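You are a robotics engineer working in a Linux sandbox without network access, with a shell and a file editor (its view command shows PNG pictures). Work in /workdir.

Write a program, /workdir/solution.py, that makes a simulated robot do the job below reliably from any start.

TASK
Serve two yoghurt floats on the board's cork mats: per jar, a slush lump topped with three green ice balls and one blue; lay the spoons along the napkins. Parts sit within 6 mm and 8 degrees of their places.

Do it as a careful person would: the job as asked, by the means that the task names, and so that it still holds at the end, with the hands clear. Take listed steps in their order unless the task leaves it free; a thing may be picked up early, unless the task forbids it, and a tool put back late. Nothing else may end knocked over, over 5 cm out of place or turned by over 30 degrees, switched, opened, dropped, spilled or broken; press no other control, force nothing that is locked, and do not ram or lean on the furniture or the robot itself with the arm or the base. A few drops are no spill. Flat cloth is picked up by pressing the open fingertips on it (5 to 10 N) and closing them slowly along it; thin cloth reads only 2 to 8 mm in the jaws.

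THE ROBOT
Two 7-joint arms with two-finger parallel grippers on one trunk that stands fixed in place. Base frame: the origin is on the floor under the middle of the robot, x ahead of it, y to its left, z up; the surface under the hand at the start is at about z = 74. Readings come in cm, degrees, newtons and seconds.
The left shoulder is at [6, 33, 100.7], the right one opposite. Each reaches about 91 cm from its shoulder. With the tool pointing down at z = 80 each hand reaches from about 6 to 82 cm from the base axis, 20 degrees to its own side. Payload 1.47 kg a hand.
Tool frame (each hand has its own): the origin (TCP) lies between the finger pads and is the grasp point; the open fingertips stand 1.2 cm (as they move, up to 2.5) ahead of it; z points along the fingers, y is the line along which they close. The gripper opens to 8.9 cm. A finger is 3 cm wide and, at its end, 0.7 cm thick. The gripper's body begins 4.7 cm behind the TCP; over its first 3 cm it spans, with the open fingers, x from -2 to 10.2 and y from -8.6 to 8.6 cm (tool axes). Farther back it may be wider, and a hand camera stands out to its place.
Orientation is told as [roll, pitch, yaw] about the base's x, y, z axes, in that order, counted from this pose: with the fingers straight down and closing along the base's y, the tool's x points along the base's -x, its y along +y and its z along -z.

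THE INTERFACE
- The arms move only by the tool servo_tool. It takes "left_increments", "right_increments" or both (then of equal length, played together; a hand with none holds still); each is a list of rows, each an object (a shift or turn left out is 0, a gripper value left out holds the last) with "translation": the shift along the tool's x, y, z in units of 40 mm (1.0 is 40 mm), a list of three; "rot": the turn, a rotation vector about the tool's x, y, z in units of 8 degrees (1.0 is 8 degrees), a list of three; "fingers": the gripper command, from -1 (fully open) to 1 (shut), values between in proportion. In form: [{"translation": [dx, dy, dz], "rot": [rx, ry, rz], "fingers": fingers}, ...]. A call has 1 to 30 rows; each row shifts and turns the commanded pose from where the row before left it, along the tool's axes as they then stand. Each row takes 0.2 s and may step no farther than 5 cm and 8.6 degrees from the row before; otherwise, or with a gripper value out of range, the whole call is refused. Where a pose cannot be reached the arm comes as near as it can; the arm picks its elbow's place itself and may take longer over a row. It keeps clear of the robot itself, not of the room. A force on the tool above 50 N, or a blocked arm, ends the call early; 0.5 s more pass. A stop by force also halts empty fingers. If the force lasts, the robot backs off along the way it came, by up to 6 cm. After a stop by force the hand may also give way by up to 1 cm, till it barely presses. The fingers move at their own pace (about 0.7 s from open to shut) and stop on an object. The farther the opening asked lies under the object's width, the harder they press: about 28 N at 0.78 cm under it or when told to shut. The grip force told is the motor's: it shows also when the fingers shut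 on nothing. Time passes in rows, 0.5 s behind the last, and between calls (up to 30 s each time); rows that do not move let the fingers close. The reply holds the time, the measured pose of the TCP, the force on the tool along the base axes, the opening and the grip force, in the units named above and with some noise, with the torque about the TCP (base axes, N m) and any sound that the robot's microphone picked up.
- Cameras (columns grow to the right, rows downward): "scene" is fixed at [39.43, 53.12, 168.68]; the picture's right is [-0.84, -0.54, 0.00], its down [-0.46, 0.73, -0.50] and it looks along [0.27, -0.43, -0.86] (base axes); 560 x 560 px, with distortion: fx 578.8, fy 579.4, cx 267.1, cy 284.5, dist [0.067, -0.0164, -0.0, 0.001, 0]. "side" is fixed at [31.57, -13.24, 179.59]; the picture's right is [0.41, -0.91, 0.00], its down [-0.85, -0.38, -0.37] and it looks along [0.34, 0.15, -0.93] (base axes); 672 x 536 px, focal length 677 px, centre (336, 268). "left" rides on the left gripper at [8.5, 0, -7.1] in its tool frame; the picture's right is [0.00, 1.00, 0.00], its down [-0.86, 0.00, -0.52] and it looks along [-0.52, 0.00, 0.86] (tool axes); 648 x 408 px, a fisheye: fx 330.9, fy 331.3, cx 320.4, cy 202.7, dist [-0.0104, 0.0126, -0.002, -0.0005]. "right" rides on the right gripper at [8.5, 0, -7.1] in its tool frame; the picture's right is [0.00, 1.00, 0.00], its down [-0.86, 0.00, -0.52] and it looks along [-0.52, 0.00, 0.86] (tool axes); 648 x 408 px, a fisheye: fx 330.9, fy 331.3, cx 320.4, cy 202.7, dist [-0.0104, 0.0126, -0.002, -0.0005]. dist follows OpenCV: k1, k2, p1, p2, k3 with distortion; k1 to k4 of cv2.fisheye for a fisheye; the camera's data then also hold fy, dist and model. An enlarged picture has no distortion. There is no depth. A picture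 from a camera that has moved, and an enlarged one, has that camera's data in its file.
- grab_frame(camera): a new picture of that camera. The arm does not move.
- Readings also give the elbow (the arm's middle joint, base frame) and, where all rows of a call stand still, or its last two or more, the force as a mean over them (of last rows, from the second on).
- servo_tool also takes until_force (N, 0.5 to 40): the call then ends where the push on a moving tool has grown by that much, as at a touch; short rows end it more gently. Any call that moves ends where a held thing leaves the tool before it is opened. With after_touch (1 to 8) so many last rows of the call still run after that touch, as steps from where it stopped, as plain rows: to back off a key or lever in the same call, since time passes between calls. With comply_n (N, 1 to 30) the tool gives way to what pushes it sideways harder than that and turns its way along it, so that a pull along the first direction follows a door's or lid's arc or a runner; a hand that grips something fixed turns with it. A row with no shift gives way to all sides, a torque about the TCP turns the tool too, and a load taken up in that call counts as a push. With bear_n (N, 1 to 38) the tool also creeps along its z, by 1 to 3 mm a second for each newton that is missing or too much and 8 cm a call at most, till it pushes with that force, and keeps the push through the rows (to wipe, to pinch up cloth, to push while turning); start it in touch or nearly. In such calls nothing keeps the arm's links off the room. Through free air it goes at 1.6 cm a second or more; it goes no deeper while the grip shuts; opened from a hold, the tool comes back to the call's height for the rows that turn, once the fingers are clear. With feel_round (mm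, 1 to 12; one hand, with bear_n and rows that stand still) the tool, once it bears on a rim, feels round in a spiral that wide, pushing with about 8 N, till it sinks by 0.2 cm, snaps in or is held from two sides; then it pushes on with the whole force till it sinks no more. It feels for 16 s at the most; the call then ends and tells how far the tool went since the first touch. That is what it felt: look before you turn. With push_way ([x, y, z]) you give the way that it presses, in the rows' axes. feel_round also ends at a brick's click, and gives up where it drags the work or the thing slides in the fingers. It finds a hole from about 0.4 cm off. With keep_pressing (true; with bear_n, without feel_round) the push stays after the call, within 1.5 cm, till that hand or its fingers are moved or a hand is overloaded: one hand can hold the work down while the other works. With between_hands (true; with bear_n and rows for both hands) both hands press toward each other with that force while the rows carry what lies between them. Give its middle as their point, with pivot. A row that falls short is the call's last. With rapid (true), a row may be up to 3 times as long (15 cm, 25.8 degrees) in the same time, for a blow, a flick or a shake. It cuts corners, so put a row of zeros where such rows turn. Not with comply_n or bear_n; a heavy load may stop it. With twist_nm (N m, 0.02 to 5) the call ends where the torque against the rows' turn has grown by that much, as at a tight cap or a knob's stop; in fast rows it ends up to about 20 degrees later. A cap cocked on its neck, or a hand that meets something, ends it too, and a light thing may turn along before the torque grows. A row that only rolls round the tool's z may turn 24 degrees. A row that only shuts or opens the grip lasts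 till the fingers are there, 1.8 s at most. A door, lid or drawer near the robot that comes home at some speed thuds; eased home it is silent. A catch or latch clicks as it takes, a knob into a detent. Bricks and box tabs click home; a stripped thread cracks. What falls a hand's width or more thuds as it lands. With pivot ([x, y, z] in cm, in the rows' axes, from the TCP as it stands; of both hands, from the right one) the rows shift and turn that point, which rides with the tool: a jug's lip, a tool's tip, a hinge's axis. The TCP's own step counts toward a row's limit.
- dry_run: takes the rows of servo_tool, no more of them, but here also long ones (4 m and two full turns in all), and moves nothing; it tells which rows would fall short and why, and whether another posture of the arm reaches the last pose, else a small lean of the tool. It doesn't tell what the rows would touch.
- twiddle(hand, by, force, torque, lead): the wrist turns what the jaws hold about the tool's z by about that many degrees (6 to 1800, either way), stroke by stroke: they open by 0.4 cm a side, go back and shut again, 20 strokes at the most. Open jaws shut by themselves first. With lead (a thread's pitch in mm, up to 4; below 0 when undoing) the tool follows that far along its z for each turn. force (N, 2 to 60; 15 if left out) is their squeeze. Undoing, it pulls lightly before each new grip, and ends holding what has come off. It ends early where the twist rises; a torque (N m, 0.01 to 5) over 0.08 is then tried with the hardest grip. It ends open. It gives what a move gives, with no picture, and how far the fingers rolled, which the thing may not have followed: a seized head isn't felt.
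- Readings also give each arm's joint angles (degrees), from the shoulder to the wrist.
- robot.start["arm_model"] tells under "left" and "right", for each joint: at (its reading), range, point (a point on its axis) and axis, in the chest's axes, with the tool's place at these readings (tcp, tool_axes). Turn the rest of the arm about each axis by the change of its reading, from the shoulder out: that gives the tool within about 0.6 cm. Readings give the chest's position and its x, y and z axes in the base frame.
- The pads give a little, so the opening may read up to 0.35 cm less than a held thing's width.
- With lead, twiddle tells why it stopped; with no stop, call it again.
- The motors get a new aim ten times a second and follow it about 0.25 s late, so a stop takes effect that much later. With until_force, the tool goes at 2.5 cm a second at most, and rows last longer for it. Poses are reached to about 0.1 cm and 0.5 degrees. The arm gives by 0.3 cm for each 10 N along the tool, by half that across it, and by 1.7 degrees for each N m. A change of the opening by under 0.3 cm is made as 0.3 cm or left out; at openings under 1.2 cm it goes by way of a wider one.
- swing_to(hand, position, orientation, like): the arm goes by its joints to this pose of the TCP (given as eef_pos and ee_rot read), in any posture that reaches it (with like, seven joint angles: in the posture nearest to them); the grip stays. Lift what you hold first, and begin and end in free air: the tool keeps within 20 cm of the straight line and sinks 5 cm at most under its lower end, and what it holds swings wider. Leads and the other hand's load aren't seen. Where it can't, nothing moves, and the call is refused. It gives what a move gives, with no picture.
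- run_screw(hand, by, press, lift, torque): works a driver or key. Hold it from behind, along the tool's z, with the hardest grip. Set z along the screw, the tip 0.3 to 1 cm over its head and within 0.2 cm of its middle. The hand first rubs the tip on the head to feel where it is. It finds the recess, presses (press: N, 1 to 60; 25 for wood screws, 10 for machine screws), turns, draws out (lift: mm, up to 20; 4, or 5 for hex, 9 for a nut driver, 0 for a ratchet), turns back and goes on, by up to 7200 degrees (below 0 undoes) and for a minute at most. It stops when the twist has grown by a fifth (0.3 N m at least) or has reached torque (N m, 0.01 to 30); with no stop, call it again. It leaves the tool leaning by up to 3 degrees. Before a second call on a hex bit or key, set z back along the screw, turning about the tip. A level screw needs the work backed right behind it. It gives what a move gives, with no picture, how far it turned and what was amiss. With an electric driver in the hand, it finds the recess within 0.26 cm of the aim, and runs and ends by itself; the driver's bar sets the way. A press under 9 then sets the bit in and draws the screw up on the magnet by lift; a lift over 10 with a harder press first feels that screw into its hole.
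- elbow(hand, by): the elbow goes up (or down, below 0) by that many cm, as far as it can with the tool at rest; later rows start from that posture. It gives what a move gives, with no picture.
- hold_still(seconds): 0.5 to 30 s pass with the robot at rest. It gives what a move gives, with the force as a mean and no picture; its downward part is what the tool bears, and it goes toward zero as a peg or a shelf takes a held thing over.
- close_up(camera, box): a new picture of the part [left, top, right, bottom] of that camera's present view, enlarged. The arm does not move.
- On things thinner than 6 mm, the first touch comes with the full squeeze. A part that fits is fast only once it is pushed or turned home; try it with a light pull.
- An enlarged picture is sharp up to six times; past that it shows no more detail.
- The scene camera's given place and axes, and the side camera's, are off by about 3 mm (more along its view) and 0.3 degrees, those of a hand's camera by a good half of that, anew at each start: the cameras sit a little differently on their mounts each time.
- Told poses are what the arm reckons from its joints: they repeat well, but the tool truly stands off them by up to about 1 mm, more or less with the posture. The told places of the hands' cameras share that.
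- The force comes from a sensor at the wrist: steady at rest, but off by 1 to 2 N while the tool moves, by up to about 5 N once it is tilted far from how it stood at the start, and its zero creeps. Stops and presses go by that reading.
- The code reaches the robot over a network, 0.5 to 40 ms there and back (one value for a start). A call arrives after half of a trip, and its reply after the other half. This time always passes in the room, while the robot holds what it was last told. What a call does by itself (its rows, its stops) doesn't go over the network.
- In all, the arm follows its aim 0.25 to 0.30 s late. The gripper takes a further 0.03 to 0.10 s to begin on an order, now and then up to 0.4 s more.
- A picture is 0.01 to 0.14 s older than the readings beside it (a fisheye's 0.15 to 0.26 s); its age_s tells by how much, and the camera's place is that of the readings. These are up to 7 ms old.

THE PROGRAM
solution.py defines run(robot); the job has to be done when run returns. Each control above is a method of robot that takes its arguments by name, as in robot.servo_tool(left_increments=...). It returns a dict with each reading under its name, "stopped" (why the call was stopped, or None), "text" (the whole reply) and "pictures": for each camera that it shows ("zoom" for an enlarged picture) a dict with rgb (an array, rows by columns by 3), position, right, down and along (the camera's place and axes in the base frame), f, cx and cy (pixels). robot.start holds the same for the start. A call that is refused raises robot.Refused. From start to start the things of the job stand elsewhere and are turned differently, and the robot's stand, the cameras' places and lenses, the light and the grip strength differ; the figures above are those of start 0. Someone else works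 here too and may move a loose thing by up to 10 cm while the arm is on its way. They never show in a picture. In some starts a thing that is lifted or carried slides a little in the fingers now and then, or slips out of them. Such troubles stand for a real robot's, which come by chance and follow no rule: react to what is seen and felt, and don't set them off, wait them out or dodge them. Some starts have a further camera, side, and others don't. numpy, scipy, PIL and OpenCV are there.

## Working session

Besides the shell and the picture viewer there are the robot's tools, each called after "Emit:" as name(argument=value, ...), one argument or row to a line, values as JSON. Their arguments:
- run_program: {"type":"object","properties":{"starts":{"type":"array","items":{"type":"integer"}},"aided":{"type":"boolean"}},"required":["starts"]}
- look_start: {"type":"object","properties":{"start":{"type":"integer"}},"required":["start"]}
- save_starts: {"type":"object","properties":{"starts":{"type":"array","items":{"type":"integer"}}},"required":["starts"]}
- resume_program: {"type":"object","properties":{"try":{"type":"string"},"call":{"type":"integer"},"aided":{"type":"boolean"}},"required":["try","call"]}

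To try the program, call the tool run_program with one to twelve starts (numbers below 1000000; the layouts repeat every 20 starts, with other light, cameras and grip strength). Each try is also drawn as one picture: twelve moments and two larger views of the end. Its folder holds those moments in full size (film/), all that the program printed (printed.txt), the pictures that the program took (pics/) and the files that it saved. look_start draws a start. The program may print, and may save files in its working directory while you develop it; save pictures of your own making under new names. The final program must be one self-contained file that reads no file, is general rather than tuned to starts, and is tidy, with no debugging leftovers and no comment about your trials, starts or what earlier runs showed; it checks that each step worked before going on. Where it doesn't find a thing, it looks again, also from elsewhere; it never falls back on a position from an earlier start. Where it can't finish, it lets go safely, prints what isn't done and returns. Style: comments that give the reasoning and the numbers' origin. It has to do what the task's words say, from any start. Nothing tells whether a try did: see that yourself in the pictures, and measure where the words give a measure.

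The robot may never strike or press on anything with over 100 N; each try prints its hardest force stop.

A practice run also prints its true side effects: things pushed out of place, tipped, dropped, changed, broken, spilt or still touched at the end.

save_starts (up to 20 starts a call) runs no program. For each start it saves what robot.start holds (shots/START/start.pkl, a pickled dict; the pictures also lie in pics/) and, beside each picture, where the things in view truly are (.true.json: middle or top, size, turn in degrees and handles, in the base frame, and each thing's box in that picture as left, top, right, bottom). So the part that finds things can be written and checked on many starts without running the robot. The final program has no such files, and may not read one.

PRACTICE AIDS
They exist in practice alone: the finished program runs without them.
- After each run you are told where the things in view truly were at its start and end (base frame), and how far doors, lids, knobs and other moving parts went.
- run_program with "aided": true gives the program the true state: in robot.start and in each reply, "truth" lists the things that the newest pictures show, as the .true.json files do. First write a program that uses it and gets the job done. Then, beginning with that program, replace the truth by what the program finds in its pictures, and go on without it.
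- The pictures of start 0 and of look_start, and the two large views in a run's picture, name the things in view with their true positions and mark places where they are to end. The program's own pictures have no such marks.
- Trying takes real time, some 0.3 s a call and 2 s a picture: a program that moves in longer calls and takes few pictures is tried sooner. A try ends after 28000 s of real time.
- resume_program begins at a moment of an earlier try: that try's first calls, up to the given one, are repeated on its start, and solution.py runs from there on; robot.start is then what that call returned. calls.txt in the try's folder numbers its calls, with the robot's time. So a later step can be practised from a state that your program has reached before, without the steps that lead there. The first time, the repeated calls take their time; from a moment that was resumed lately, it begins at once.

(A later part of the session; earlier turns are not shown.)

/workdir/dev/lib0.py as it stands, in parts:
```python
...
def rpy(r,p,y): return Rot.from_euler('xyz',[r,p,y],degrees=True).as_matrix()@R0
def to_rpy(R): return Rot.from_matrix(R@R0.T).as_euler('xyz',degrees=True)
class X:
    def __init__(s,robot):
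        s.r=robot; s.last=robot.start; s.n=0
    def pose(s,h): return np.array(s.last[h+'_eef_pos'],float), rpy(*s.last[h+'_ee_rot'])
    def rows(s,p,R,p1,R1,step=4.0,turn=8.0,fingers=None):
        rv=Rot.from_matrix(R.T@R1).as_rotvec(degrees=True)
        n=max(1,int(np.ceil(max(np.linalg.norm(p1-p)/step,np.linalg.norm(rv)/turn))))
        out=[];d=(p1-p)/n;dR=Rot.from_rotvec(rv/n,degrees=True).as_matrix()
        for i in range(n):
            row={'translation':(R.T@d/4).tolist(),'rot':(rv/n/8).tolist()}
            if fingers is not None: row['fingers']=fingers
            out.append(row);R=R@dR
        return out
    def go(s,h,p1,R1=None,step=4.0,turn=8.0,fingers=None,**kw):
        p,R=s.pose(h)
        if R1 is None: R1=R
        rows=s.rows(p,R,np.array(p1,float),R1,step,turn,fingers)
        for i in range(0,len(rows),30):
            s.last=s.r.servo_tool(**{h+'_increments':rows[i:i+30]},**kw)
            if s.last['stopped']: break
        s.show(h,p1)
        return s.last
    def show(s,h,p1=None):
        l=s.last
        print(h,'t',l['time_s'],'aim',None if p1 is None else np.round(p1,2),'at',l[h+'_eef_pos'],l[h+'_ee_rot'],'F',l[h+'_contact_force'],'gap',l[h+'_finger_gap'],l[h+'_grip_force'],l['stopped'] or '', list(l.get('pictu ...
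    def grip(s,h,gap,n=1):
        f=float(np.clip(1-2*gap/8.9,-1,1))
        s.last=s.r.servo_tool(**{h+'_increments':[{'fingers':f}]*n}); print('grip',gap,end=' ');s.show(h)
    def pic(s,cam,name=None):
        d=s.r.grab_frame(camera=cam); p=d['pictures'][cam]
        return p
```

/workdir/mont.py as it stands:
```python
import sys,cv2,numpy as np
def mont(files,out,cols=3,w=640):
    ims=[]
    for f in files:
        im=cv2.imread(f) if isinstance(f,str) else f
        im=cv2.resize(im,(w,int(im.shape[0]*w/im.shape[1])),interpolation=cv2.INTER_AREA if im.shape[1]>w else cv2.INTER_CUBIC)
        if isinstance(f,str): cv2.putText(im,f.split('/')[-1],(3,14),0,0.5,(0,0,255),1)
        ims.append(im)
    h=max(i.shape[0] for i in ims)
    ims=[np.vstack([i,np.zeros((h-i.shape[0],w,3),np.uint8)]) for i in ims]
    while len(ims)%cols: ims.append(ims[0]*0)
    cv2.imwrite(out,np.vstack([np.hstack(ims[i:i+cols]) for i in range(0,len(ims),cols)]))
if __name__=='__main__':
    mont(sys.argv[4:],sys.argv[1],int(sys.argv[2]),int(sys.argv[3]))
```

Emit:
run_program(
  starts=[0],
)

```text
start 0: the program ran to its end; ended at 26 s after 37 calls; force stops 0; side effects: none; picture: runs/003_start0/film.png
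truly, at the start (base frame, cm): serving board middle [72.7, 3.4, 74.9], turned 95.0 degrees; glass jar middle [70.4, 43.0, 78.6], turned -114.0 degrees; slush lump middle [56.8, 40.8, 75.7], turned -79.0 degrees; float spoon middle [76.9, -18.6, 76.1], turned -97.0 degrees; green ice ball middle [54.2, 3.0, 75.2], turned 37.0 degrees; green ice ball middle [52.5, -37.7, 75.2], turned 174.0 degrees; green ice ball middle [57.3, -3.5, 75.2], turned 18.0 degrees; blue ice ball middle [52.1, -6.5, 75.2], turned -139.0 degrees; glass jar middle [55.7, 18.6, 78.6], turned -150.0 degrees; slush lump middle [58.3, 33.0, 75.7], turned -79.0 degrees; float spoon middle [76.2, -23.8, 76.1], turned -97.0 degrees; green ice ball middle [59.5, 7.4, 75.2], turned 148.0 degrees; green ice ball middle [59.8, -10.2, 75.2], turned 175.0 degrees; green ice ball middle [66.6, -39.6, 75.2], turned -160.0 degrees; blue ice ball middle [40.4, -5.1, 75.2], turned -157.0 degrees; ice ball mould middle [60.5, -24.0, 74.4], turned -90.0 degrees
truly, at the end (base frame, cm): serving board middle [72.7, 3.4, 74.9], turned 95.0 degrees; glass jar middle [70.4, 43.0, 78.6], turned -114.0 degrees; slush lump middle [56.8, 40.8, 75.7], turned -79.0 degrees; float spoon middle [76.9, -18.6, 76.1], turned -97.0 degrees; green ice ball middle [54.2, 3.0, 75.2], turned 37.0 degrees; green ice ball middle [52.5, -37.7, 75.2], turned 174.0 degrees; green ice ball middle [57.3, -3.5, 75.2], turned 18.0 degrees; blue ice ball middle [52.1, -6.5, 75.2], turned -139.0 degrees; glass jar middle [55.7, 18.6, 78.6], turned -150.0 degrees; slush lump middle [58.3, 33.0, 75.7], turned -79.0 degrees; float spoon middle [76.2, -23.8, 76.1], turned -97.0 degrees; green ice ball middle [59.5, 7.4, 75.2], turned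 148.0 degrees; green ice ball middle [59.8, -10.2, 75.2], turned 175.0 degrees; green ice ball middle [66.6, -39.6, 75.2], turned -160.0 degrees; blue ice ball middle [40.4, -5.1, 75.2], turned -157.0 degrees; ice ball mould middle [60.5, -24.0, 74.4], turned -90.0 degrees
 -139.7]
right_elbow: [8.01, -44.81, 128.0]
left joints allow a turn about the tool's z of: [0.0, -360.0]
chest position: [0.02, 0.01, 100.7]
chest axes: [[1.0, 0.0, 0.0], [0.0, 1.0, 0.0001], [0.0, -0.0001, 1.0]]
dict_keys(['stopped', 'text', 'time_s', 'left_eef_pos', 'left_ee_rot', 'left_contact_force', 'left_torque', 'left_finger_gap', 'left_grip_force', 'left_joint angles', 'left_elbow', 'right_eef_pos', 'right_ee_rot', 'right_contact_force', 'right_torque', 'right_finger_gap', 'right_grip_force', 'right_joint angles', 'right_elbow', "left joints allow a turn about the tool's z of", 'chest position', 'chest axes', 'pictures'])
left t 2.8 aim [61.  18.6 90. ] at [60.95, 18.45, 89.98] [0.0, 0.1, 0.0] F [0.3, -0.7, 0.3] gap 8.88 0.1  []
left t 4.3 aim [58.3 33.  92. ] at [58.3, 33.23, 92.01] [0.1, -0.2, -0.1] F [0.0, -0.3, 0.0] gap 8.88 0.1  []
left t 5.6 aim [58.3 33.  82. ] at [58.31, 32.82, 81.9] [-0.2, 0.0, -0.2] F [-0.3, -0.2, -0.4] gap 8.88 0.0  []
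left t 6.8 aim [58.3 33.  92. ] at [58.27, 33.03, 92.11] [-0.2, -0.1, -0.2] F [-0.5, 0.2, -0.3] gap 8.88 0.0  []
left t 8.6 aim [43.  18.6 92. ] at [43.04, 18.55, 91.94] [0.3, -29.9, 0.4] F [-1.6, 1.5, 1.6] gap 8.88 0.1  []
left t 9.9 aim [45.  18.6 80. ] at [45.06, 18.48, 80.05] [0.0, -44.8, -0.3] F [-2.1, 1.7, 2.5] gap 8.88 0.1  []
left t 10.9 aim [45.  18.6 78. ] at [45.02, 18.63, 77.96] [-0.3, -30.2, 0.1] F [-1.3, 1.4, 1.9] gap 8.88 0.0  []
left t 13.1 aim [40.  18.6 95. ] at [39.97, 18.59, 95.0] [-0.1, -0.2, -0.1] F [-0.3, 0.2, 0.1] gap 8.88 0.0  []
right t 16.4 aim [ 74 -21  86] at [74.02, -20.95, 86.16] [0.0, 0.1, 0.1] F [-0.4, 0.4, -0.3] gap 8.88 0.0  []
right t 19.4 aim [ 45 -21  86] at [44.99, -21.0, 85.78] [0.1, -0.1, 0.0] F [-0.3, 0.0, -0.3] gap 8.88 0.1  []
grip 8.9 right t 20.1 aim None at [45.01, -21.0, 85.79] [0.1, -0.2, 0.0] F [-0.2, 0.0, -0.1] gap 8.88 0.0  []
grip 6 right t 21.3 aim None at [45.0, -21.0, 85.79] [0.1, -0.2, 0.0] F [-0.2, 0.0, -0.1] gap 6.0 0.1  []
grip 5 right t 22.2 aim None at [45.0, -21.0, 85.79] [0.1, -0.2, 0.0] F [-0.1, 0.0, 0.1] gap 5.0 0.1  []
grip 3.5 right t 23.2 aim None at [45.0, -21.0, 85.79] [0.1, -0.2, 0.0] F [-0.1, 0.0, 0.0] gap 3.48 0.0  []
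grip 2.4 right t 24.2 aim None at [45.01, -21.0, 85.79] [0.1, -0.2, 0.0] F [-0.1, 0.0, 0.1] gap 2.4 0.0  []
grip 1 right t 25.1 aim None at [45.01, -21.0, 85.79] [0.1, -0.2, 0.0] F [-0.2, 0.1, 0.0] gap 1.0 0.1  []
grip 0 right t 26.1 aim None at [45.01, -21.0, 85.79] [0.1, -0.2, 0.0] F [-0.2, 0.1, 0.0] gap 0.0 22.2  []
```

```bash
cd /workdir; head -c 3500 runs/003_start0/printed.txt; ls runs/003_start0/pics/*.png | tr '\n' ' '; python3 mont.py m.png 3 648 $(ls runs/003_start0/pics/*.png | sed -n 5,13p)
```

```text
{'stopped': None, 'text': 'left hand would fall short: row 1 (row 1: joint 7 at its end (1 is at the shoulder); short by 7.6 cm and 0.0 degrees; no clear posture reaches the last pose from here; it does with the tool turned by [0.0, -30.0, 0.0] degrees about the base axes)', 'left hand would fall short': 'row 1 (row 1: joint 7 at its end (1 is at the shoulder); short by 7.6 cm and 0.0 degrees; no clear posture reaches the last pose from here; it does with the tool turned by [0.0, -30.0, 0.0] degrees about the base axes)', 'pictures': {}}
left hand would fall short: row 1 (row 1: joint 7 at its end (1 is at the shoulder); short by 18.4 cm and 56.0 degrees; another posture of the arm reaches the last pose)
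every row is in reach
left t 1.8 aim [55.7 18.6 95. ] at [55.82, 18.59, 94.96] [0.1, 0.1, 0.1] F [-0.3, 0.2, 0.3] gap 8.88 0.1  []
time_s: 1.8
left_eef_pos: [55.82, 18.59, 94.96]
left_ee_rot: [0.1, 0.1, 0.1]
left_contact_force: [-0.3, 0.2, 0.3]
left_torque: [-0.04, -0.06, 0.0]
left_finger_gap: 8.88
left_grip_force: 0.1
left_joint angles: [52.3, 12.9, -39.2, 107.2, 9.1, 63.2, -170.3]
left_elbow: [15.11, 26.68, 128.41]
right_eef_pos: [41.91, -19.6, 108.9]
right_ee_rot: [0.0, -0.1, 0.0]
right_contact_force: [-0.2, 0.2, 0.1]
right_torque: [-0.03, -0.04, 0.0]
right_finger_gap: 8.88
right_grip_force: 0.1
right_joint angles: [81.2, -29.8, -45.9, 114.6, -20.9, 87.2, -139.7]
right_elbow: [8.01, -44.81, 128.0]
left joints allow a turn about the tool's z of: [0.0, -360.0]
chest position: [0.02, 0.01, 100.7]
chest axes: [[1.0, 0.0, 0.0], [0.0, 1.0, 0.0001], [0.0, -0.0001, 1.0]]
dict_keys(['stopped', 'text', 'time_s', 'left_eef_pos', 'left_ee_rot', 'left_contact_force', 'left_torque', 'left_finger_gap', 'left_grip_force', 'left_joint angles', 'left_elbow', 'right_eef_pos', 'right_ee_rot', 'right_contact_force', 'right_torque', 'right_finger_gap', 'right_grip_force', 'right_joint angles', 'right_elbow', "left joints allow a turn about the tool's z of", 'chest position', 'chest axes', 'pictures'])
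left t 2.8 aim [61.  18.6 90. ] at [60.95, 18.45, 89.98] [0.0, 0.1, 0.0] F [0.3, -0.7, 0.3] gap 8.88 0.1  []
left t 4.3 aim [58.3 33.  92. ] at [58.3, 33.23, 92.01] [0.1, -0.2, -0.1] F [0.0, -0.3, 0.0] gap 8.88 0.1  []
left t 5.6 aim [58.3 33.  82. ] at [58.31, 32.82, 81.9] [-0.2, 0.0, -0.2] F [-0.3, -0.2, -0.4] gap 8.88 0.0  []
left t 6.8 aim [58.3 33.  92. ] at [58.27, 33.03, 92.11] [-0.2, -0.1, -0.2] F [-0.5, 0.2, -0.3] gap 8.88 0.0  []
left t 8.6 aim [43.  18.6 92. ] at [43.04, 18.55, 91.94] [0.3, -29.9, 0.4] F [-1.6, 1.5, 1.6] gap 8.88 0.1  []
left t 9.9 aim [45.  18.6 80. ] at [45.06, 18.48, 80.05] [0.0, -44.8, -0.3] F [-2.1, 1.7, 2.5] gap 8.88 0.1  []
left t 10.9 aim [45.  18.6 78. ] at [45.02, 18.63, 77.96] [-0.3, -30.2, 0.1] F [-1.3, 1.4, 1.9] gap 8.88 0.0  []
left t 13.1 aim [40.  18.6 95. ] at [39.97, 18.59, 95.0] [-0.1, -0.2, -0.1] F [-0.3, 0.2, 0.1] gap 8.88 0.0  []
right t 16.4 aim [ 74 -21  86] at [74.02, -20.95, 86.16] [0.0, 0.1, 0.1] F [-0.4, 0.4, -0.3] gap 8.88 0.0  []
right t 19.4 aim [ 45 -21  86] at [44.99, -21.0, 85.78] [0.1, -0.1, 0.0] F [-0.3, 0.0, -0.3] gap 8.88 0.1  []
grip 8.9 right t 20.1 aim None at [45.01, -21.0, 85.79] [0.1, -0.2, 0.0] F [-0.2, 0.0, -0.1] gap 8.88 0.0  []
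grip 6 right t 21.3 aim None at [45.0, -21.0, 85.79] [0.1, -0.2, 0.0] F [-0.2, 0.0, -0.1] gap 6.0 0.1  []
grip 5 right t 22.2 aim None at [45.0, -21.0, 85.79] [0.1, -0.2, 0.0] F [-0.1, 0.0, 0.1] gap 5.0 0.1  []
grip 3.5 right t 23.2 aim None at [45.0, -21.0, 8runs/003_start0/pics/000_left.png runs/003_start0/pics/000_right.png runs/003_start0/pics/000_scene.png runs/003_start0/pics/000_side.png runs/003_start0/pics/005_left.png runs/003_start0/pics/007_left.png runs/003_start0/pics/011_left.png runs/003_start0/pics/015_left.png runs/003_start0/pics/016_zoom.png runs/003_start0/pics/019_left.png runs/003_start0/pics/020_zoom.png runs/003_start0/pics/024_right.png runs/003_start0/pics/025_zoom.png runs/003_start0/pics/028_right.png runs/003_start0/pics/030_right.png runs/003_start0/pics/033_right.png runs/003_start0/pics/035_right.png runs/003_start0/pics/037_right.png runs/003_start0/pics/039_right.png runs/003_start0/pics/041_right.png 
```

View /workdir/m.png

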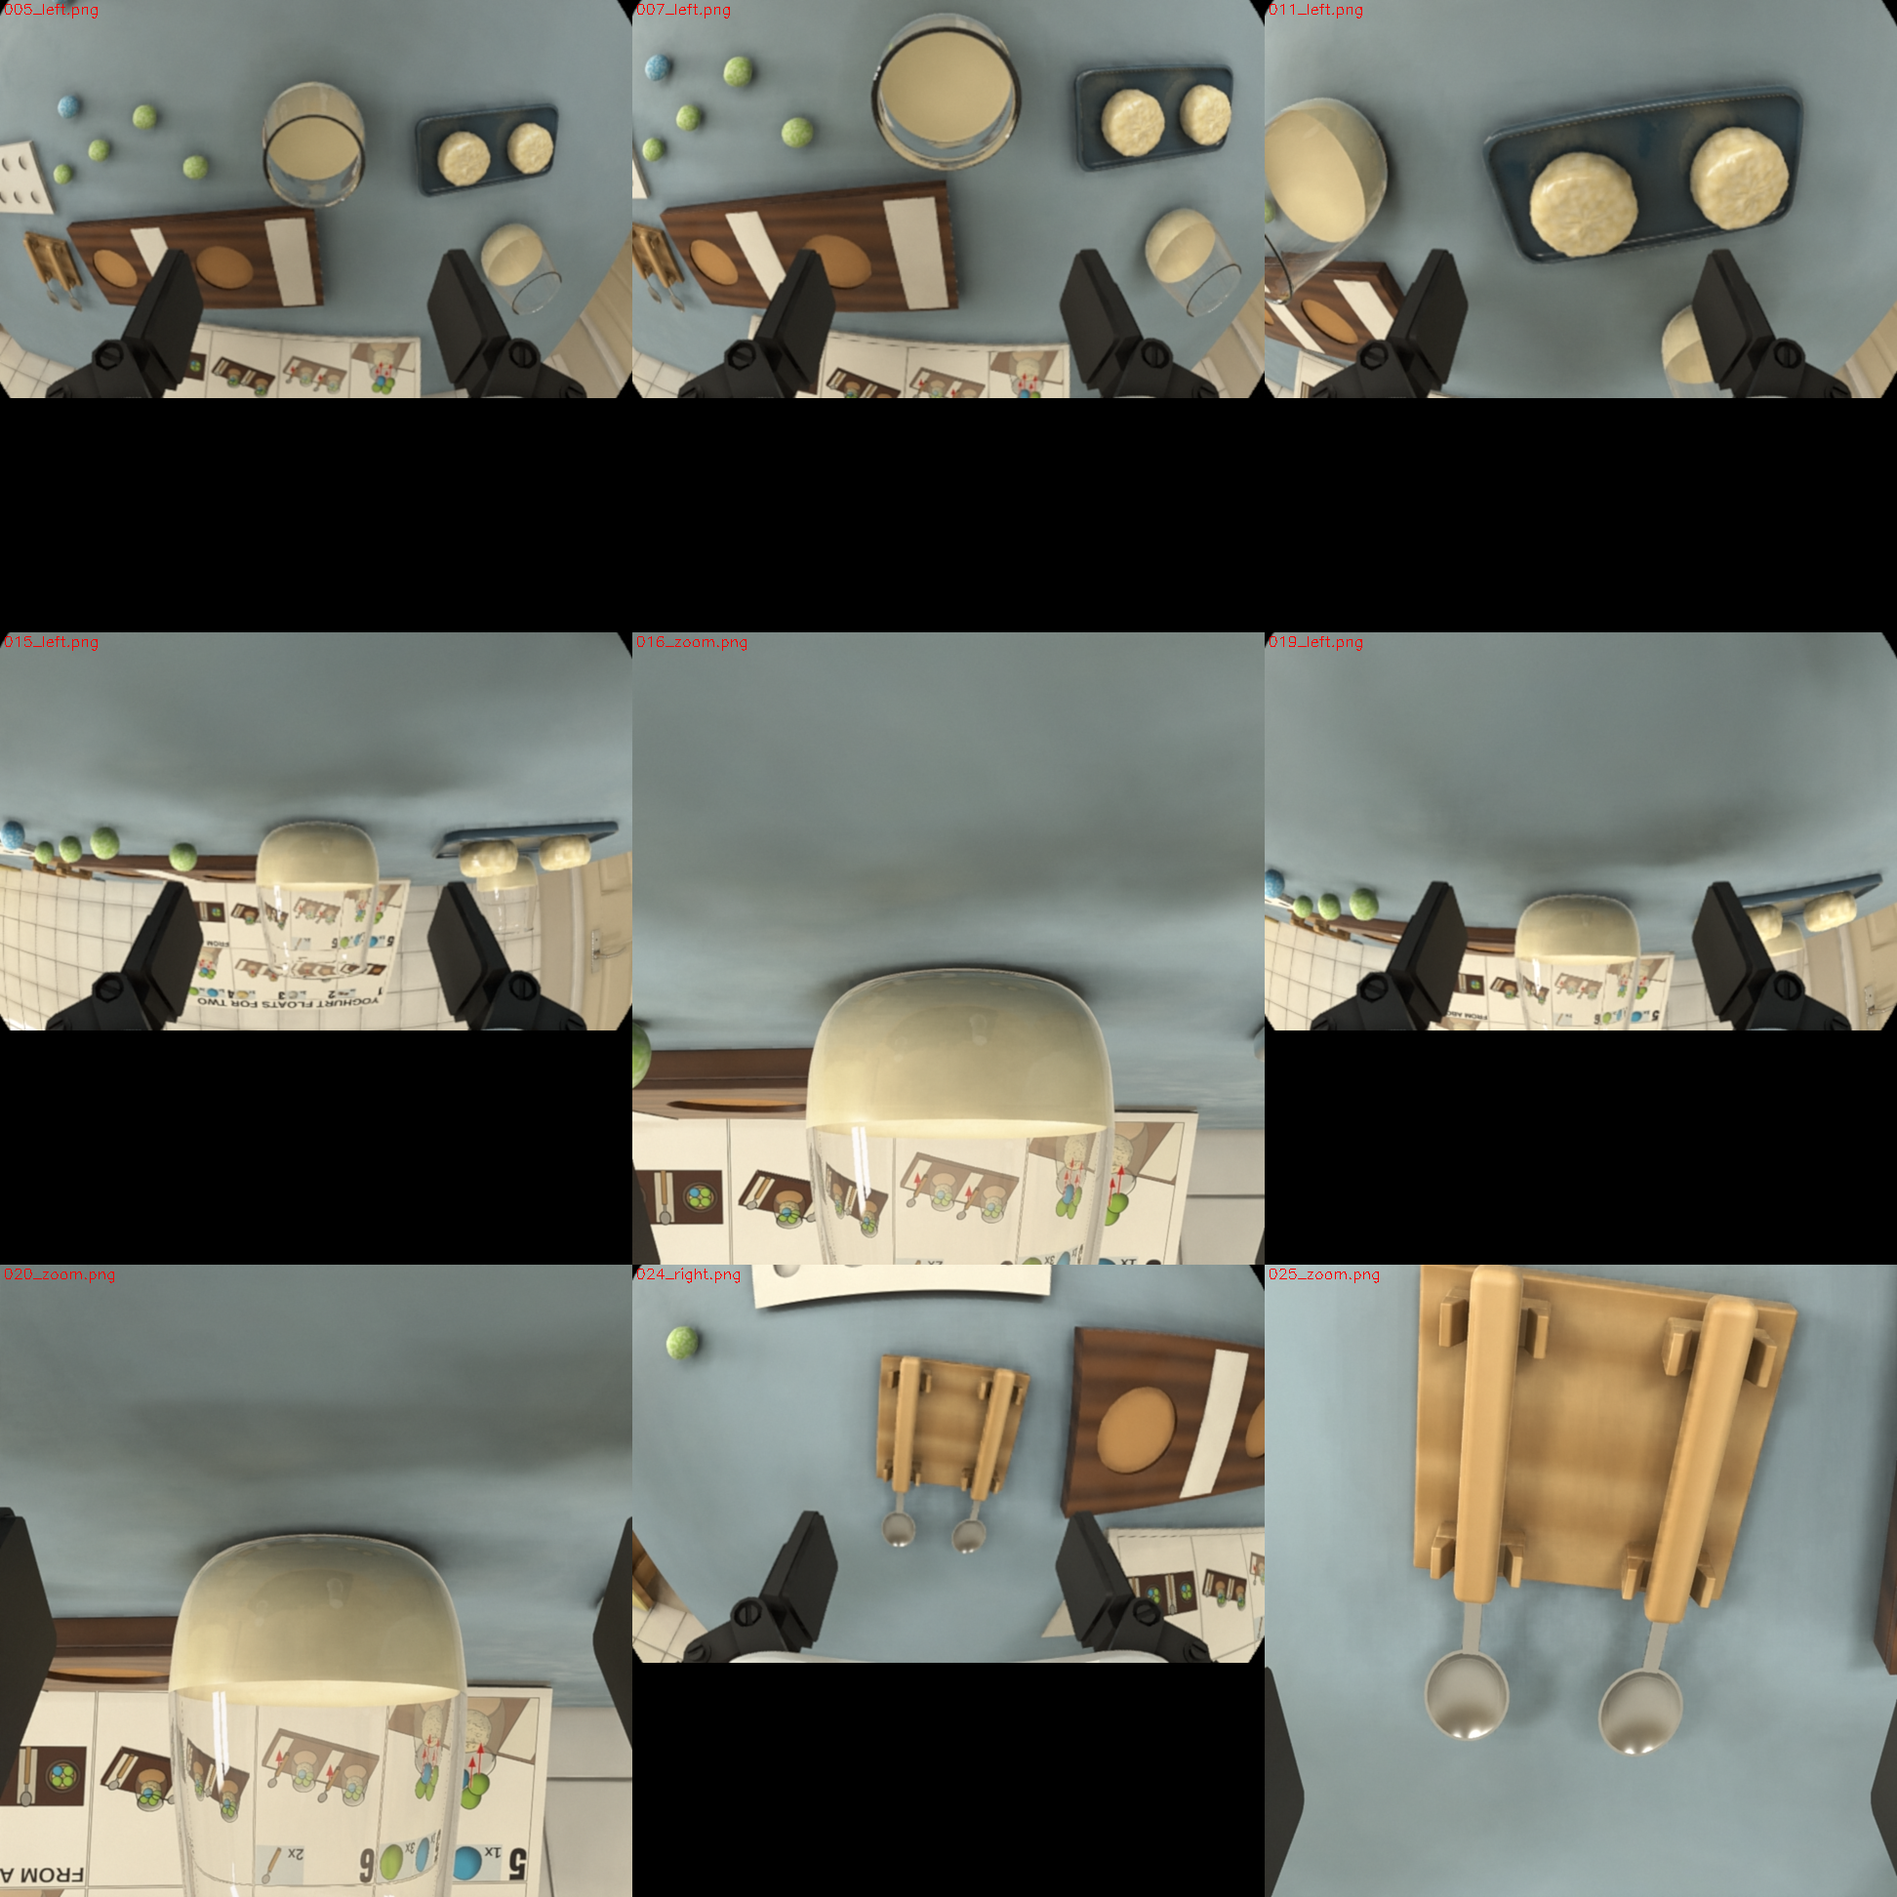

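```bash
cd /workdir; cat > dev/cam.py <<'E'
import numpy as np, cv2, json
def load(path):
    d=json.load(open(path.replace('.png','.json'))); d={k:(np.array(v) if isinstance(v,list) else v) for k,v in d.items()}
    d['rgb']=cv2.imread(path)[...,::-1].copy(); return d
def project(c,P):
    P=np.asarray(P,float); q=(P-c['position'])@np.array([c['right'],c['down'],c['along']]).T
    x,y,z=q[...,0],q[...,1],q[...,2]
    m=c.get('model')
    if m=='fisheye':
        r=np.hypot(x,y)+1e-9; th=np.arctan2(r,z); k=c['dist']; t2=th*th
        s=th*(1+t2*(k[0]+t2*(k[1]+t2*(k[2]+t2*k[3]))))/r; u,v=x*s,y*s
    else:
        u,v=x/z,y/z
        if m=='radial':
            k1,k2,p1,p2,k3=c['dist'];r2=u*u+v*v;g=1+r2*(k1+r2*(k2+r2*k3))
            u,v=u*g+2*p1*u*v+p2*(r2+2*u*u),v*g+p1*(r2+2*v*v)+2*p2*u*v
    return np.stack([c['cx']+c['f']*u,c['cy']+c.get('fy',c['f'])*v],-1)
def plane(c,o,ex,ey,w,h,S,grid=True):
    a=(np.arange(int(w*S))+.5)/S-w/2;b=(np.arange(int(h*S))+.5)/S-h/2
    P=np.array(o)+a[None,:,None]*np.array(ex)+b[:,None,None]*np.array(ey)
    uv=project(c,P).astype(np.float32)
    im=cv2.remap(c['rgb'][...,::-1].copy(),uv[...,0]-.5,uv[...,1]-.5,cv2.INTER_CUBIC)
    if grid:
        for i in range(-int(w/2),int(w/2)+1):
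            for j in range(-int(h/2),int(h/2)+1):
                cv2.circle(im,(int((i+w/2)*S),int((j+h/2)*S)),2 if i and j else 3,(0,0,255),-1)
    return im
E
cat > t1.py <<'E'
import sys;sys.path.insert(0,'dev')
from cam import *
D='runs/003_start0/pics/'
a=plane(load(D+'015_left.png'),[55.7,18.6,79],[0,-1,0],[0,0,-1],12,12,50)
b=plane(load(D+'020_zoom.png'),[55.7,18.6,79],[0,-1,0],[0,0,-1],12,12,50)
c=plane(load(D+'007_left.png'),[55.7,18.6,83.2],[0,-1,0],[-1,0,0],12,12,50)
d=plane(load(D+'011_left.png'),[58.3,33,77],[0,-1,0],[-1,0,0],12,12,50)
t=np.radians(-97);ex=[np.cos(t),np.sin(t),0];ey=[np.sin(t),-np.cos(t),0]
e=plane(load(D+'025_zoom.png'),[76.55,-21.2,76.5],ex,ey,16,16,37.5)
f=plane(load(D+'005_left.png'),[55.7,18.6,83.2],[0,-1,0],[-1,0,0],12,12,50)
cv2.imwrite('m.png',np.vstack([np.hstack([a,b,c]),np.hstack([d,e,f])]))
E
python3 t1.py; cat runs/003_start0/pics/020_zoom.json
```

```text
{"position": [34.2, 18.66, 79.81], "right": [0.0009, 1.0, -0.0021], "down": [0.4804, 0.0014, 0.8771], "along": [0.8771, -0.0018, -0.4804], "f": 731.0, "cx": 325.0, "cy": 123.0, "age_s": 0.203}
```

View /workdir/m.png

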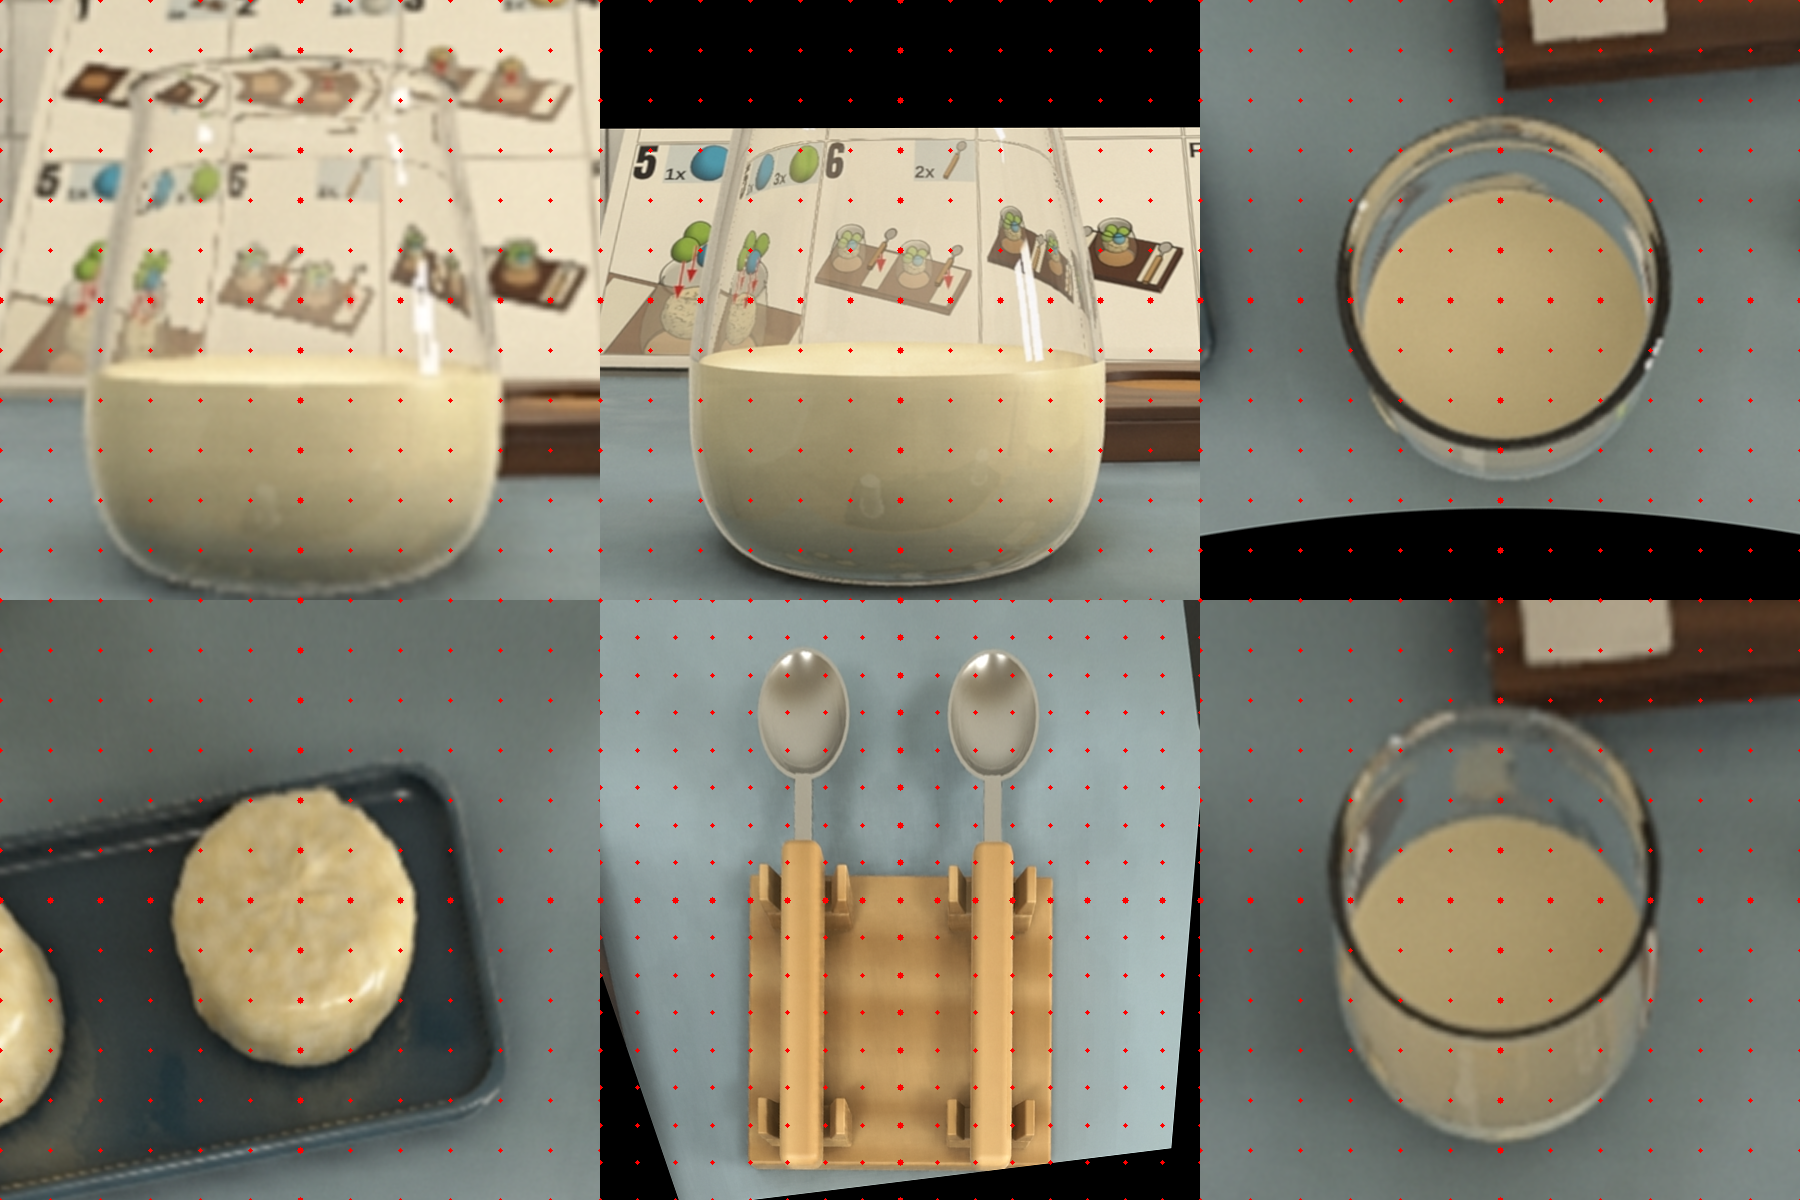

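```bash
cd /workdir; python3 - <<'E'
import re
s=open('dev/lib0.py').read()
s=s.replace("s.r=robot; s.last=robot.start; s.n=0","s.r=robot; s.last=robot.start; s.n=0; s.cmd={h:s.meas(h) for h in ('left','right')}")
s=s.replace("def pose(s,h): return np","def pose(s,h): return s.cmd[h]\n    def meas(s,h): return np")
s=s.replace("        s.show(h,p1)\n","        s.cmd[h]=s.meas(h) if s.last['stopped'] else (np.array(p1,float),R1)\n        s.show(h,p1)\n")
s=s.replace("if fingers is not None: row['fingers']=fingers","if fingers is not None: row['fingers']=fingers")
s+='''
    def still(s,t=0.5):
        s.last=s.r.hold_still(seconds=t)
    def truth(s,names=None,cam='side'):
        d=s.r.grab_frame(camera=cam)
        T=d.get('truth') or []
        for t in T:
            if names is None or any(n in t['name'] for n in names): print('   ',t['name'],t['centre'],t['yaw'],t['tilt'],t['foot_top_z'])
        return T
    def zoom(s,cam,P,half):
        c=s.r.start['pictures'][cam]
        q=(np.array(P)-c['position']);z=q@c['along'];u=c['cx']+c['f']*(q@c['right'])/z;v=c['cy']+c['f']*(q@c['down'])/z;k=half*c['f']/z
        return s.r.close_up(camera=cam,box=[int(u-k),int(v-k),int(u+k),int(v+k)])
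'''
open('dev/lib0.py','w').write(s)
E
cat dev/lib0.py > solution.py; cat >> solution.py <<'E'
def run(robot):
    x=X(robot)
    # left hand looks at the right hand's fingers from the side
    x.go('right',[40,-8,92],rpy(0,0,-90))
    x.go('left',[30,14,100],rpy(0,0,0))
    x.go('left',[40,6,92],rpy(-55,0,0)@Rot.from_euler('z',90,degrees=True).as_matrix())
    x.still()
    x.pic('left')
    for g in (8.9,5,2.4,0.0):
        x.grip('right',g); x.still(); x.show('right');x.pic('left'); x.pic('right')
    x.go('right',[40,-8,92],rpy(0,0,0))
    for g in (2.4,8.9):
        x.grip('right',g); x.still(); x.show('right');x.pic('left')
E
python3 - <<'E'
import sys;sys.path.insert(0,'/workdir/dev')
from lib0 import *
R=rpy(-55,0,0)@Rot.from_euler('z',90,degrees=True).as_matrix()
print(R.round(2),to_rpy(R)); print('cam',np.array([40,6,92])+R@[8.5,0,-7.1],R@[-.52,0,.86])
E
```

```text
[[-0.    1.    0.  ]
 [ 0.57  0.   -0.82]
 [-0.82 -0.   -0.57]] [-1.27222187e-14 -5.50000000e+01 -9.00000000e+01]
cam [40.         16.69137922 89.10960032] [ 1.15463195e-16 -1.00273050e+00 -6.73166722e-02]
```

```bash
cd /workdir; cat dev/lib0.py > solution.py; cat >> solution.py <<'E'
def run(robot):
    x=X(robot)
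    x.go('left',[30,20,100],rpy(0,0,0))
    x.go('right',[46,-12,96],rpy(0,0,-90))
    x.go('right',[46,0,89],rpy(0,0,-179))
    x.go('left',[34,20,92],rpy(0,-55,0))
    x.go('left',[34,0,92],rpy(0,-55,0))
    for g in (8.9,5,2.4):
        x.grip('right',g); x.still(); x.show('right');robot.close_up(camera='left',box=[170,80,470,380]); x.pic('right')
    x.go('right',[46,0,89],rpy(0,0,-90));x.still()
    robot.close_up(camera='left',box=[170,80,470,380]);x.show('right')
E
```

```text
(no output)
```

Emit:
run_program(
  starts=[0],
)

```text
start 0: the program ran to its end; ended at 21 s after 20 calls; force stops 0; side effects: none; picture: runs/004_start0/film.png
truly, at the start (base frame, cm): serving board middle [72.7, 3.4, 74.9], turned 95.0 degrees; glass jar middle [70.4, 43.0, 78.6], turned -114.0 degrees; slush lump middle [56.8, 40.8, 75.7], turned -79.0 degrees; float spoon middle [76.9, -18.6, 76.1], turned -97.0 degrees; green ice ball middle [54.2, 3.0, 75.2], turned 37.0 degrees; green ice ball middle [52.5, -37.7, 75.2], turned 174.0 degrees; green ice ball middle [57.3, -3.5, 75.2], turned 18.0 degrees; blue ice ball middle [52.1, -6.5, 75.2], turned -139.0 degrees; glass jar middle [55.7, 18.6, 78.6], turned -150.0 degrees; slush lump middle [58.3, 33.0, 75.7], turned -79.0 degrees; float spoon middle [76.2, -23.8, 76.1], turned -97.0 degrees; green ice ball middle [59.5, 7.4, 75.2], turned 148.0 degrees; green ice ball middle [59.8, -10.2, 75.2], turned 175.0 degrees; green ice ball middle [66.6, -39.6, 75.2], turned -160.0 degrees; blue ice ball middle [40.4, -5.1, 75.2], turned -157.0 degrees; ice ball mould middle [60.5, -24.0, 74.4], turned -90.0 degrees
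truly, at the end (base frame, cm): serving board middle [72.7, 3.4, 74.9], turned 95.0 degrees; glass jar middle [70.4, 43.0, 78.6], turned -114.0 degrees; slush lump middle [56.8, 40.8, 75.7], turned -79.0 degrees; float spoon middle [76.9, -18.6, 76.1], turned -97.0 degrees; green ice ball middle [54.2, 3.0, 75.2], turned 37.0 degrees; green ice ball middle [52.5, -37.7, 75.2], turned 174.0 degrees; green ice ball middle [57.3, -3.5, 75.2], turned 18.0 degrees; blue ice ball middle [52.1, -6.5, 75.2], turned -139.0 degrees; glass jar middle [55.7, 18.6, 78.6], turned -150.0 degrees; slush lump middle [58.3, 33.0, 75.7], turned -79.0 degrees; float spoon middle [76.2, -23.8, 76.1], turned -97.0 degrees; green ice ball middle [59.5, 7.4, 75.2], turned 148.0 degrees; green ice ball middle [59.8, -10.2, 75.2], turned 175.0 degrees; green ice ball middle [66.6, -39.6, 75.2], turned -160.0 degrees; blue ice ball middle [40.4, -5.1, 75.2], turned -157.0 degrees; ice ball mould middle [60.5, -24.0, 74.4], turned -90.0 degrees
left t 1.2 aim [ 30  20 100] at [29.99, 19.99, 99.99] [-0.1, -0.1, 0.1] F [-0.2, 0.2, 0.2] gap 8.88 0.1  []
right t 4.1 aim [ 46 -12  96] at [45.98, -12.07, 95.91] [0.2, 0.0, -90.1] F [-0.3, -0.3, 0.4] gap 8.88 0.1  []
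right t 7.1 aim [46  0 89] at [45.99, 0.02, 89.02] [0.3, 0.0, -179.1] F [-0.4, 0.2, -0.4] gap 8.88 0.2  []
left t 9.2 aim [34 20 92] at [33.82, 19.83, 92.64] [0.2, -51.0, -0.1] F [-2.3, 2.4, 2.7] gap 8.88 0.1  []
left t 10.9 aim [34  0 92] at [33.8, -0.17, 92.59] [0.3, -50.9, -0.1] F [-1.9, 2.8, 2.7] gap 8.88 0.0  []
grip 8.9 right t 11.7 aim None at [46.0, -0.01, 89.0] [0.2, 0.0, -178.9] F [-0.2, 0.1, 0.2] gap 8.88 0.1  []
right t 12.7 aim None at [46.0, -0.01, 89.0] [0.2, 0.0, -178.9] F [-0.2, 0.2, 0.1] gap 8.88 0.0  []
grip 5 right t 13.9 aim None at [45.99, -0.01, 88.99] [0.2, 0.0, -178.9] F [0.0, 0.1, 0.0] gap 5.0 0.0  []
right t 14.9 aim None at [45.99, -0.01, 88.99] [0.2, 0.0, -178.9] F [-0.2, 0.2, 0.1] gap 5.0 0.1  []
grip 2.4 right t 15.9 aim None at [45.99, -0.01, 88.99] [0.2, 0.0, -178.9] F [-0.1, 0.0, 0.0] gap 2.4 0.1  []
right t 16.9 aim None at [45.99, -0.01, 88.99] [0.2, 0.0, -178.9] F [0.0, 0.1, 0.1] gap 2.4 0.0  []
right t 20.0 aim [46  0 89] at [46.01, -0.02, 88.98] [0.1, 0.1, -90.1] F [0.0, 0.4, 0.0] gap 2.4 0.0  []
right t 21.1 aim None at [46.01, -0.02, 88.99] [0.1, 0.1, -90.0] F [-0.1, 0.2, 0.2] gap 2.4 0.1  []
```

```bash
cd /workdir; cat > t1.py <<'E'
import sys,glob;sys.path.insert(0,'dev')
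from cam import *
F=sorted(glob.glob('runs/004_start0/pics/*zoom.png'))
ims=[plane(load(f),[46-1.5*(i<3),0 if i<3 else 0,90],[0,-1,0],[0,0,-1],14,12,50) for i,f in enumerate(F)]
cv2.imwrite('m.png',np.vstack([np.hstack(ims[:2]),np.hstack(ims[2:])]))
E
python3 t1.py
```

```text
(no output)
```

View /workdir/m.png

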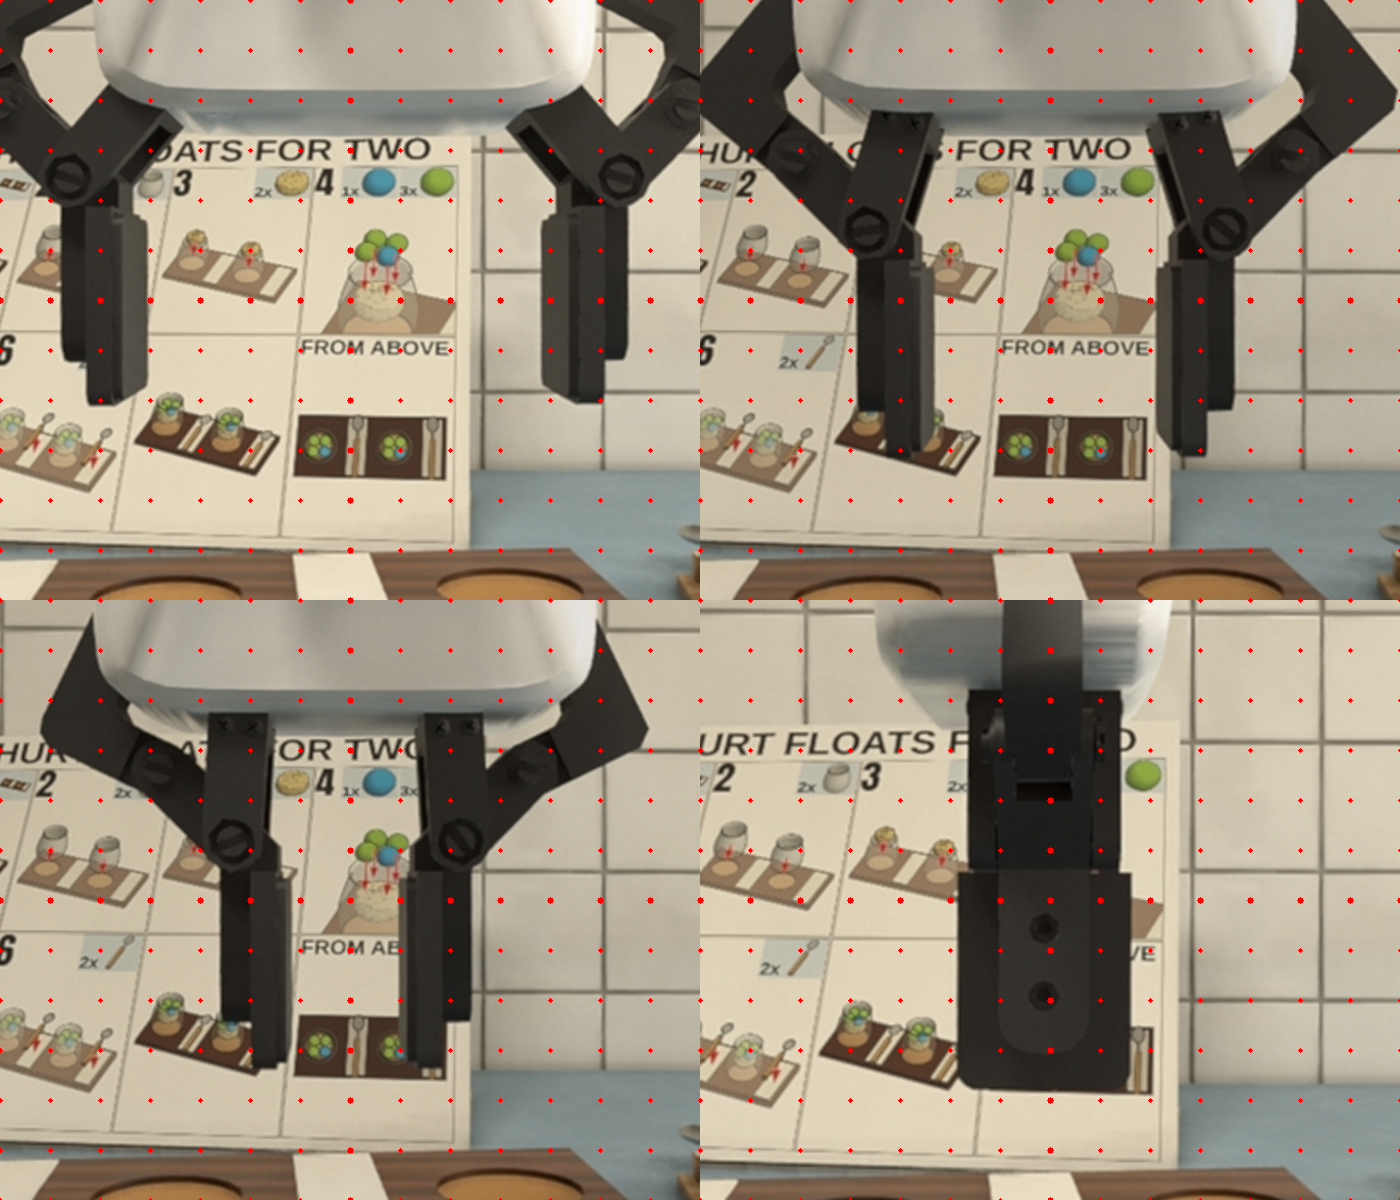

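```bash
cd /workdir; cat >> dev/lib0.py <<'E'
def tip(g): return 1.2+np.sqrt(5.5**2-(3.55-(8.9-g)/2)**2)-4.2
def things(T,n): return [np.array(t['centre']) for t in T if n in t['name']]
def board(T):
    b=[t for t in T if 'board' in t['name']][0];a=np.radians(b['yaw']);c=np.array(b['centre'][:2])
    return lambda u,v: c+u*np.array([np.cos(a),np.sin(a)])+v*np.array([-np.sin(a),np.cos(a)])
E
cat dev/lib0.py > solution.py; cat >> solution.py <<'E'
def run(robot):
    x=X(robot);T=robot.start['truth'];B=board(T)
    x.go('right',[40,-35,100])
    R=rpy(0,0,30)
    for j,m,R in (([60.1,30.2],B(5,0),rpy(0,0,30)),([76.8,26.4],B(-11,0),rpy(0,-15,0))):
        z=74+6.0
        R2=rpy(0,0,30) if R[2,2]<-.99 else rpy(0,-15,0)
        x.go('left',[*j,92],R); x.go('left',np.array([*j,z])-R[:,2]*4,R)
        x.go('left',[*j,z],R,step=1)
        x.grip('left',7.0,2); x.still(1); x.show('left')
        x.go('left',[*j,z+5],R,step=1); x.still(1); x.show('left'); x.truth(['jar']); x.pic('left')
        x.go('left',[*m,z+5],R2,step=2); x.truth(['jar']); x.pic('left')
        x.go('left',[*m,z+2.2],R2,step=1);x.still(.5); x.show('left')
        x.go('left',[*m,z+.5],R2,step=.1,until_force=2.0);x.still(.5); x.show('left')
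        x.grip('left',8.9,2)
        x.go('left',[*m,z+10],R2,step=2); print(m);x.truth(['jar'])
    for l,m in (([42.9,22.7],B(5,0)),([43.6,30.7],B(-11,0))):
        R=rpy(0,0,85)
        x.go('left',[*x.cmd['left'][0][:2],94],R)
        x.go('left',[*l,90],R,fingers=1-2*6.4/8.9)
        z=74.4+1.5+tip(5)
        x.go('left',[*l,z+2],R);x.go('left',[*l,z],R,step=1)
        for g in (5.4,5.1,4.8,4.5): x.grip('left',g,2)
        x.go('left',[*l,91],R,step=2); x.truth(['lump']); x.pic('left')
        x.go('left',[*m,91],R,step=3); x.pic('left')
        x.go('left',[*m,75.4+9.2+.3+tip(5)],R,step=1);x.still(); x.truth(['lump']); x.pic('left');x.zoom('side',[*m,82],7)
        x.grip('left',5.6,3);x.still(1)
        print(m);x.truth(['lump','jar']);x.pic('left')
        x.go('left',[*m,94],R)
    x.go('left',[40,35,100],rpy(0,0,0))
    x.zoom('side',[*B(-3,0),80],14);x.zoom('scene',[*B(-3,0),80],14)
E
```

```text
(no output)
```

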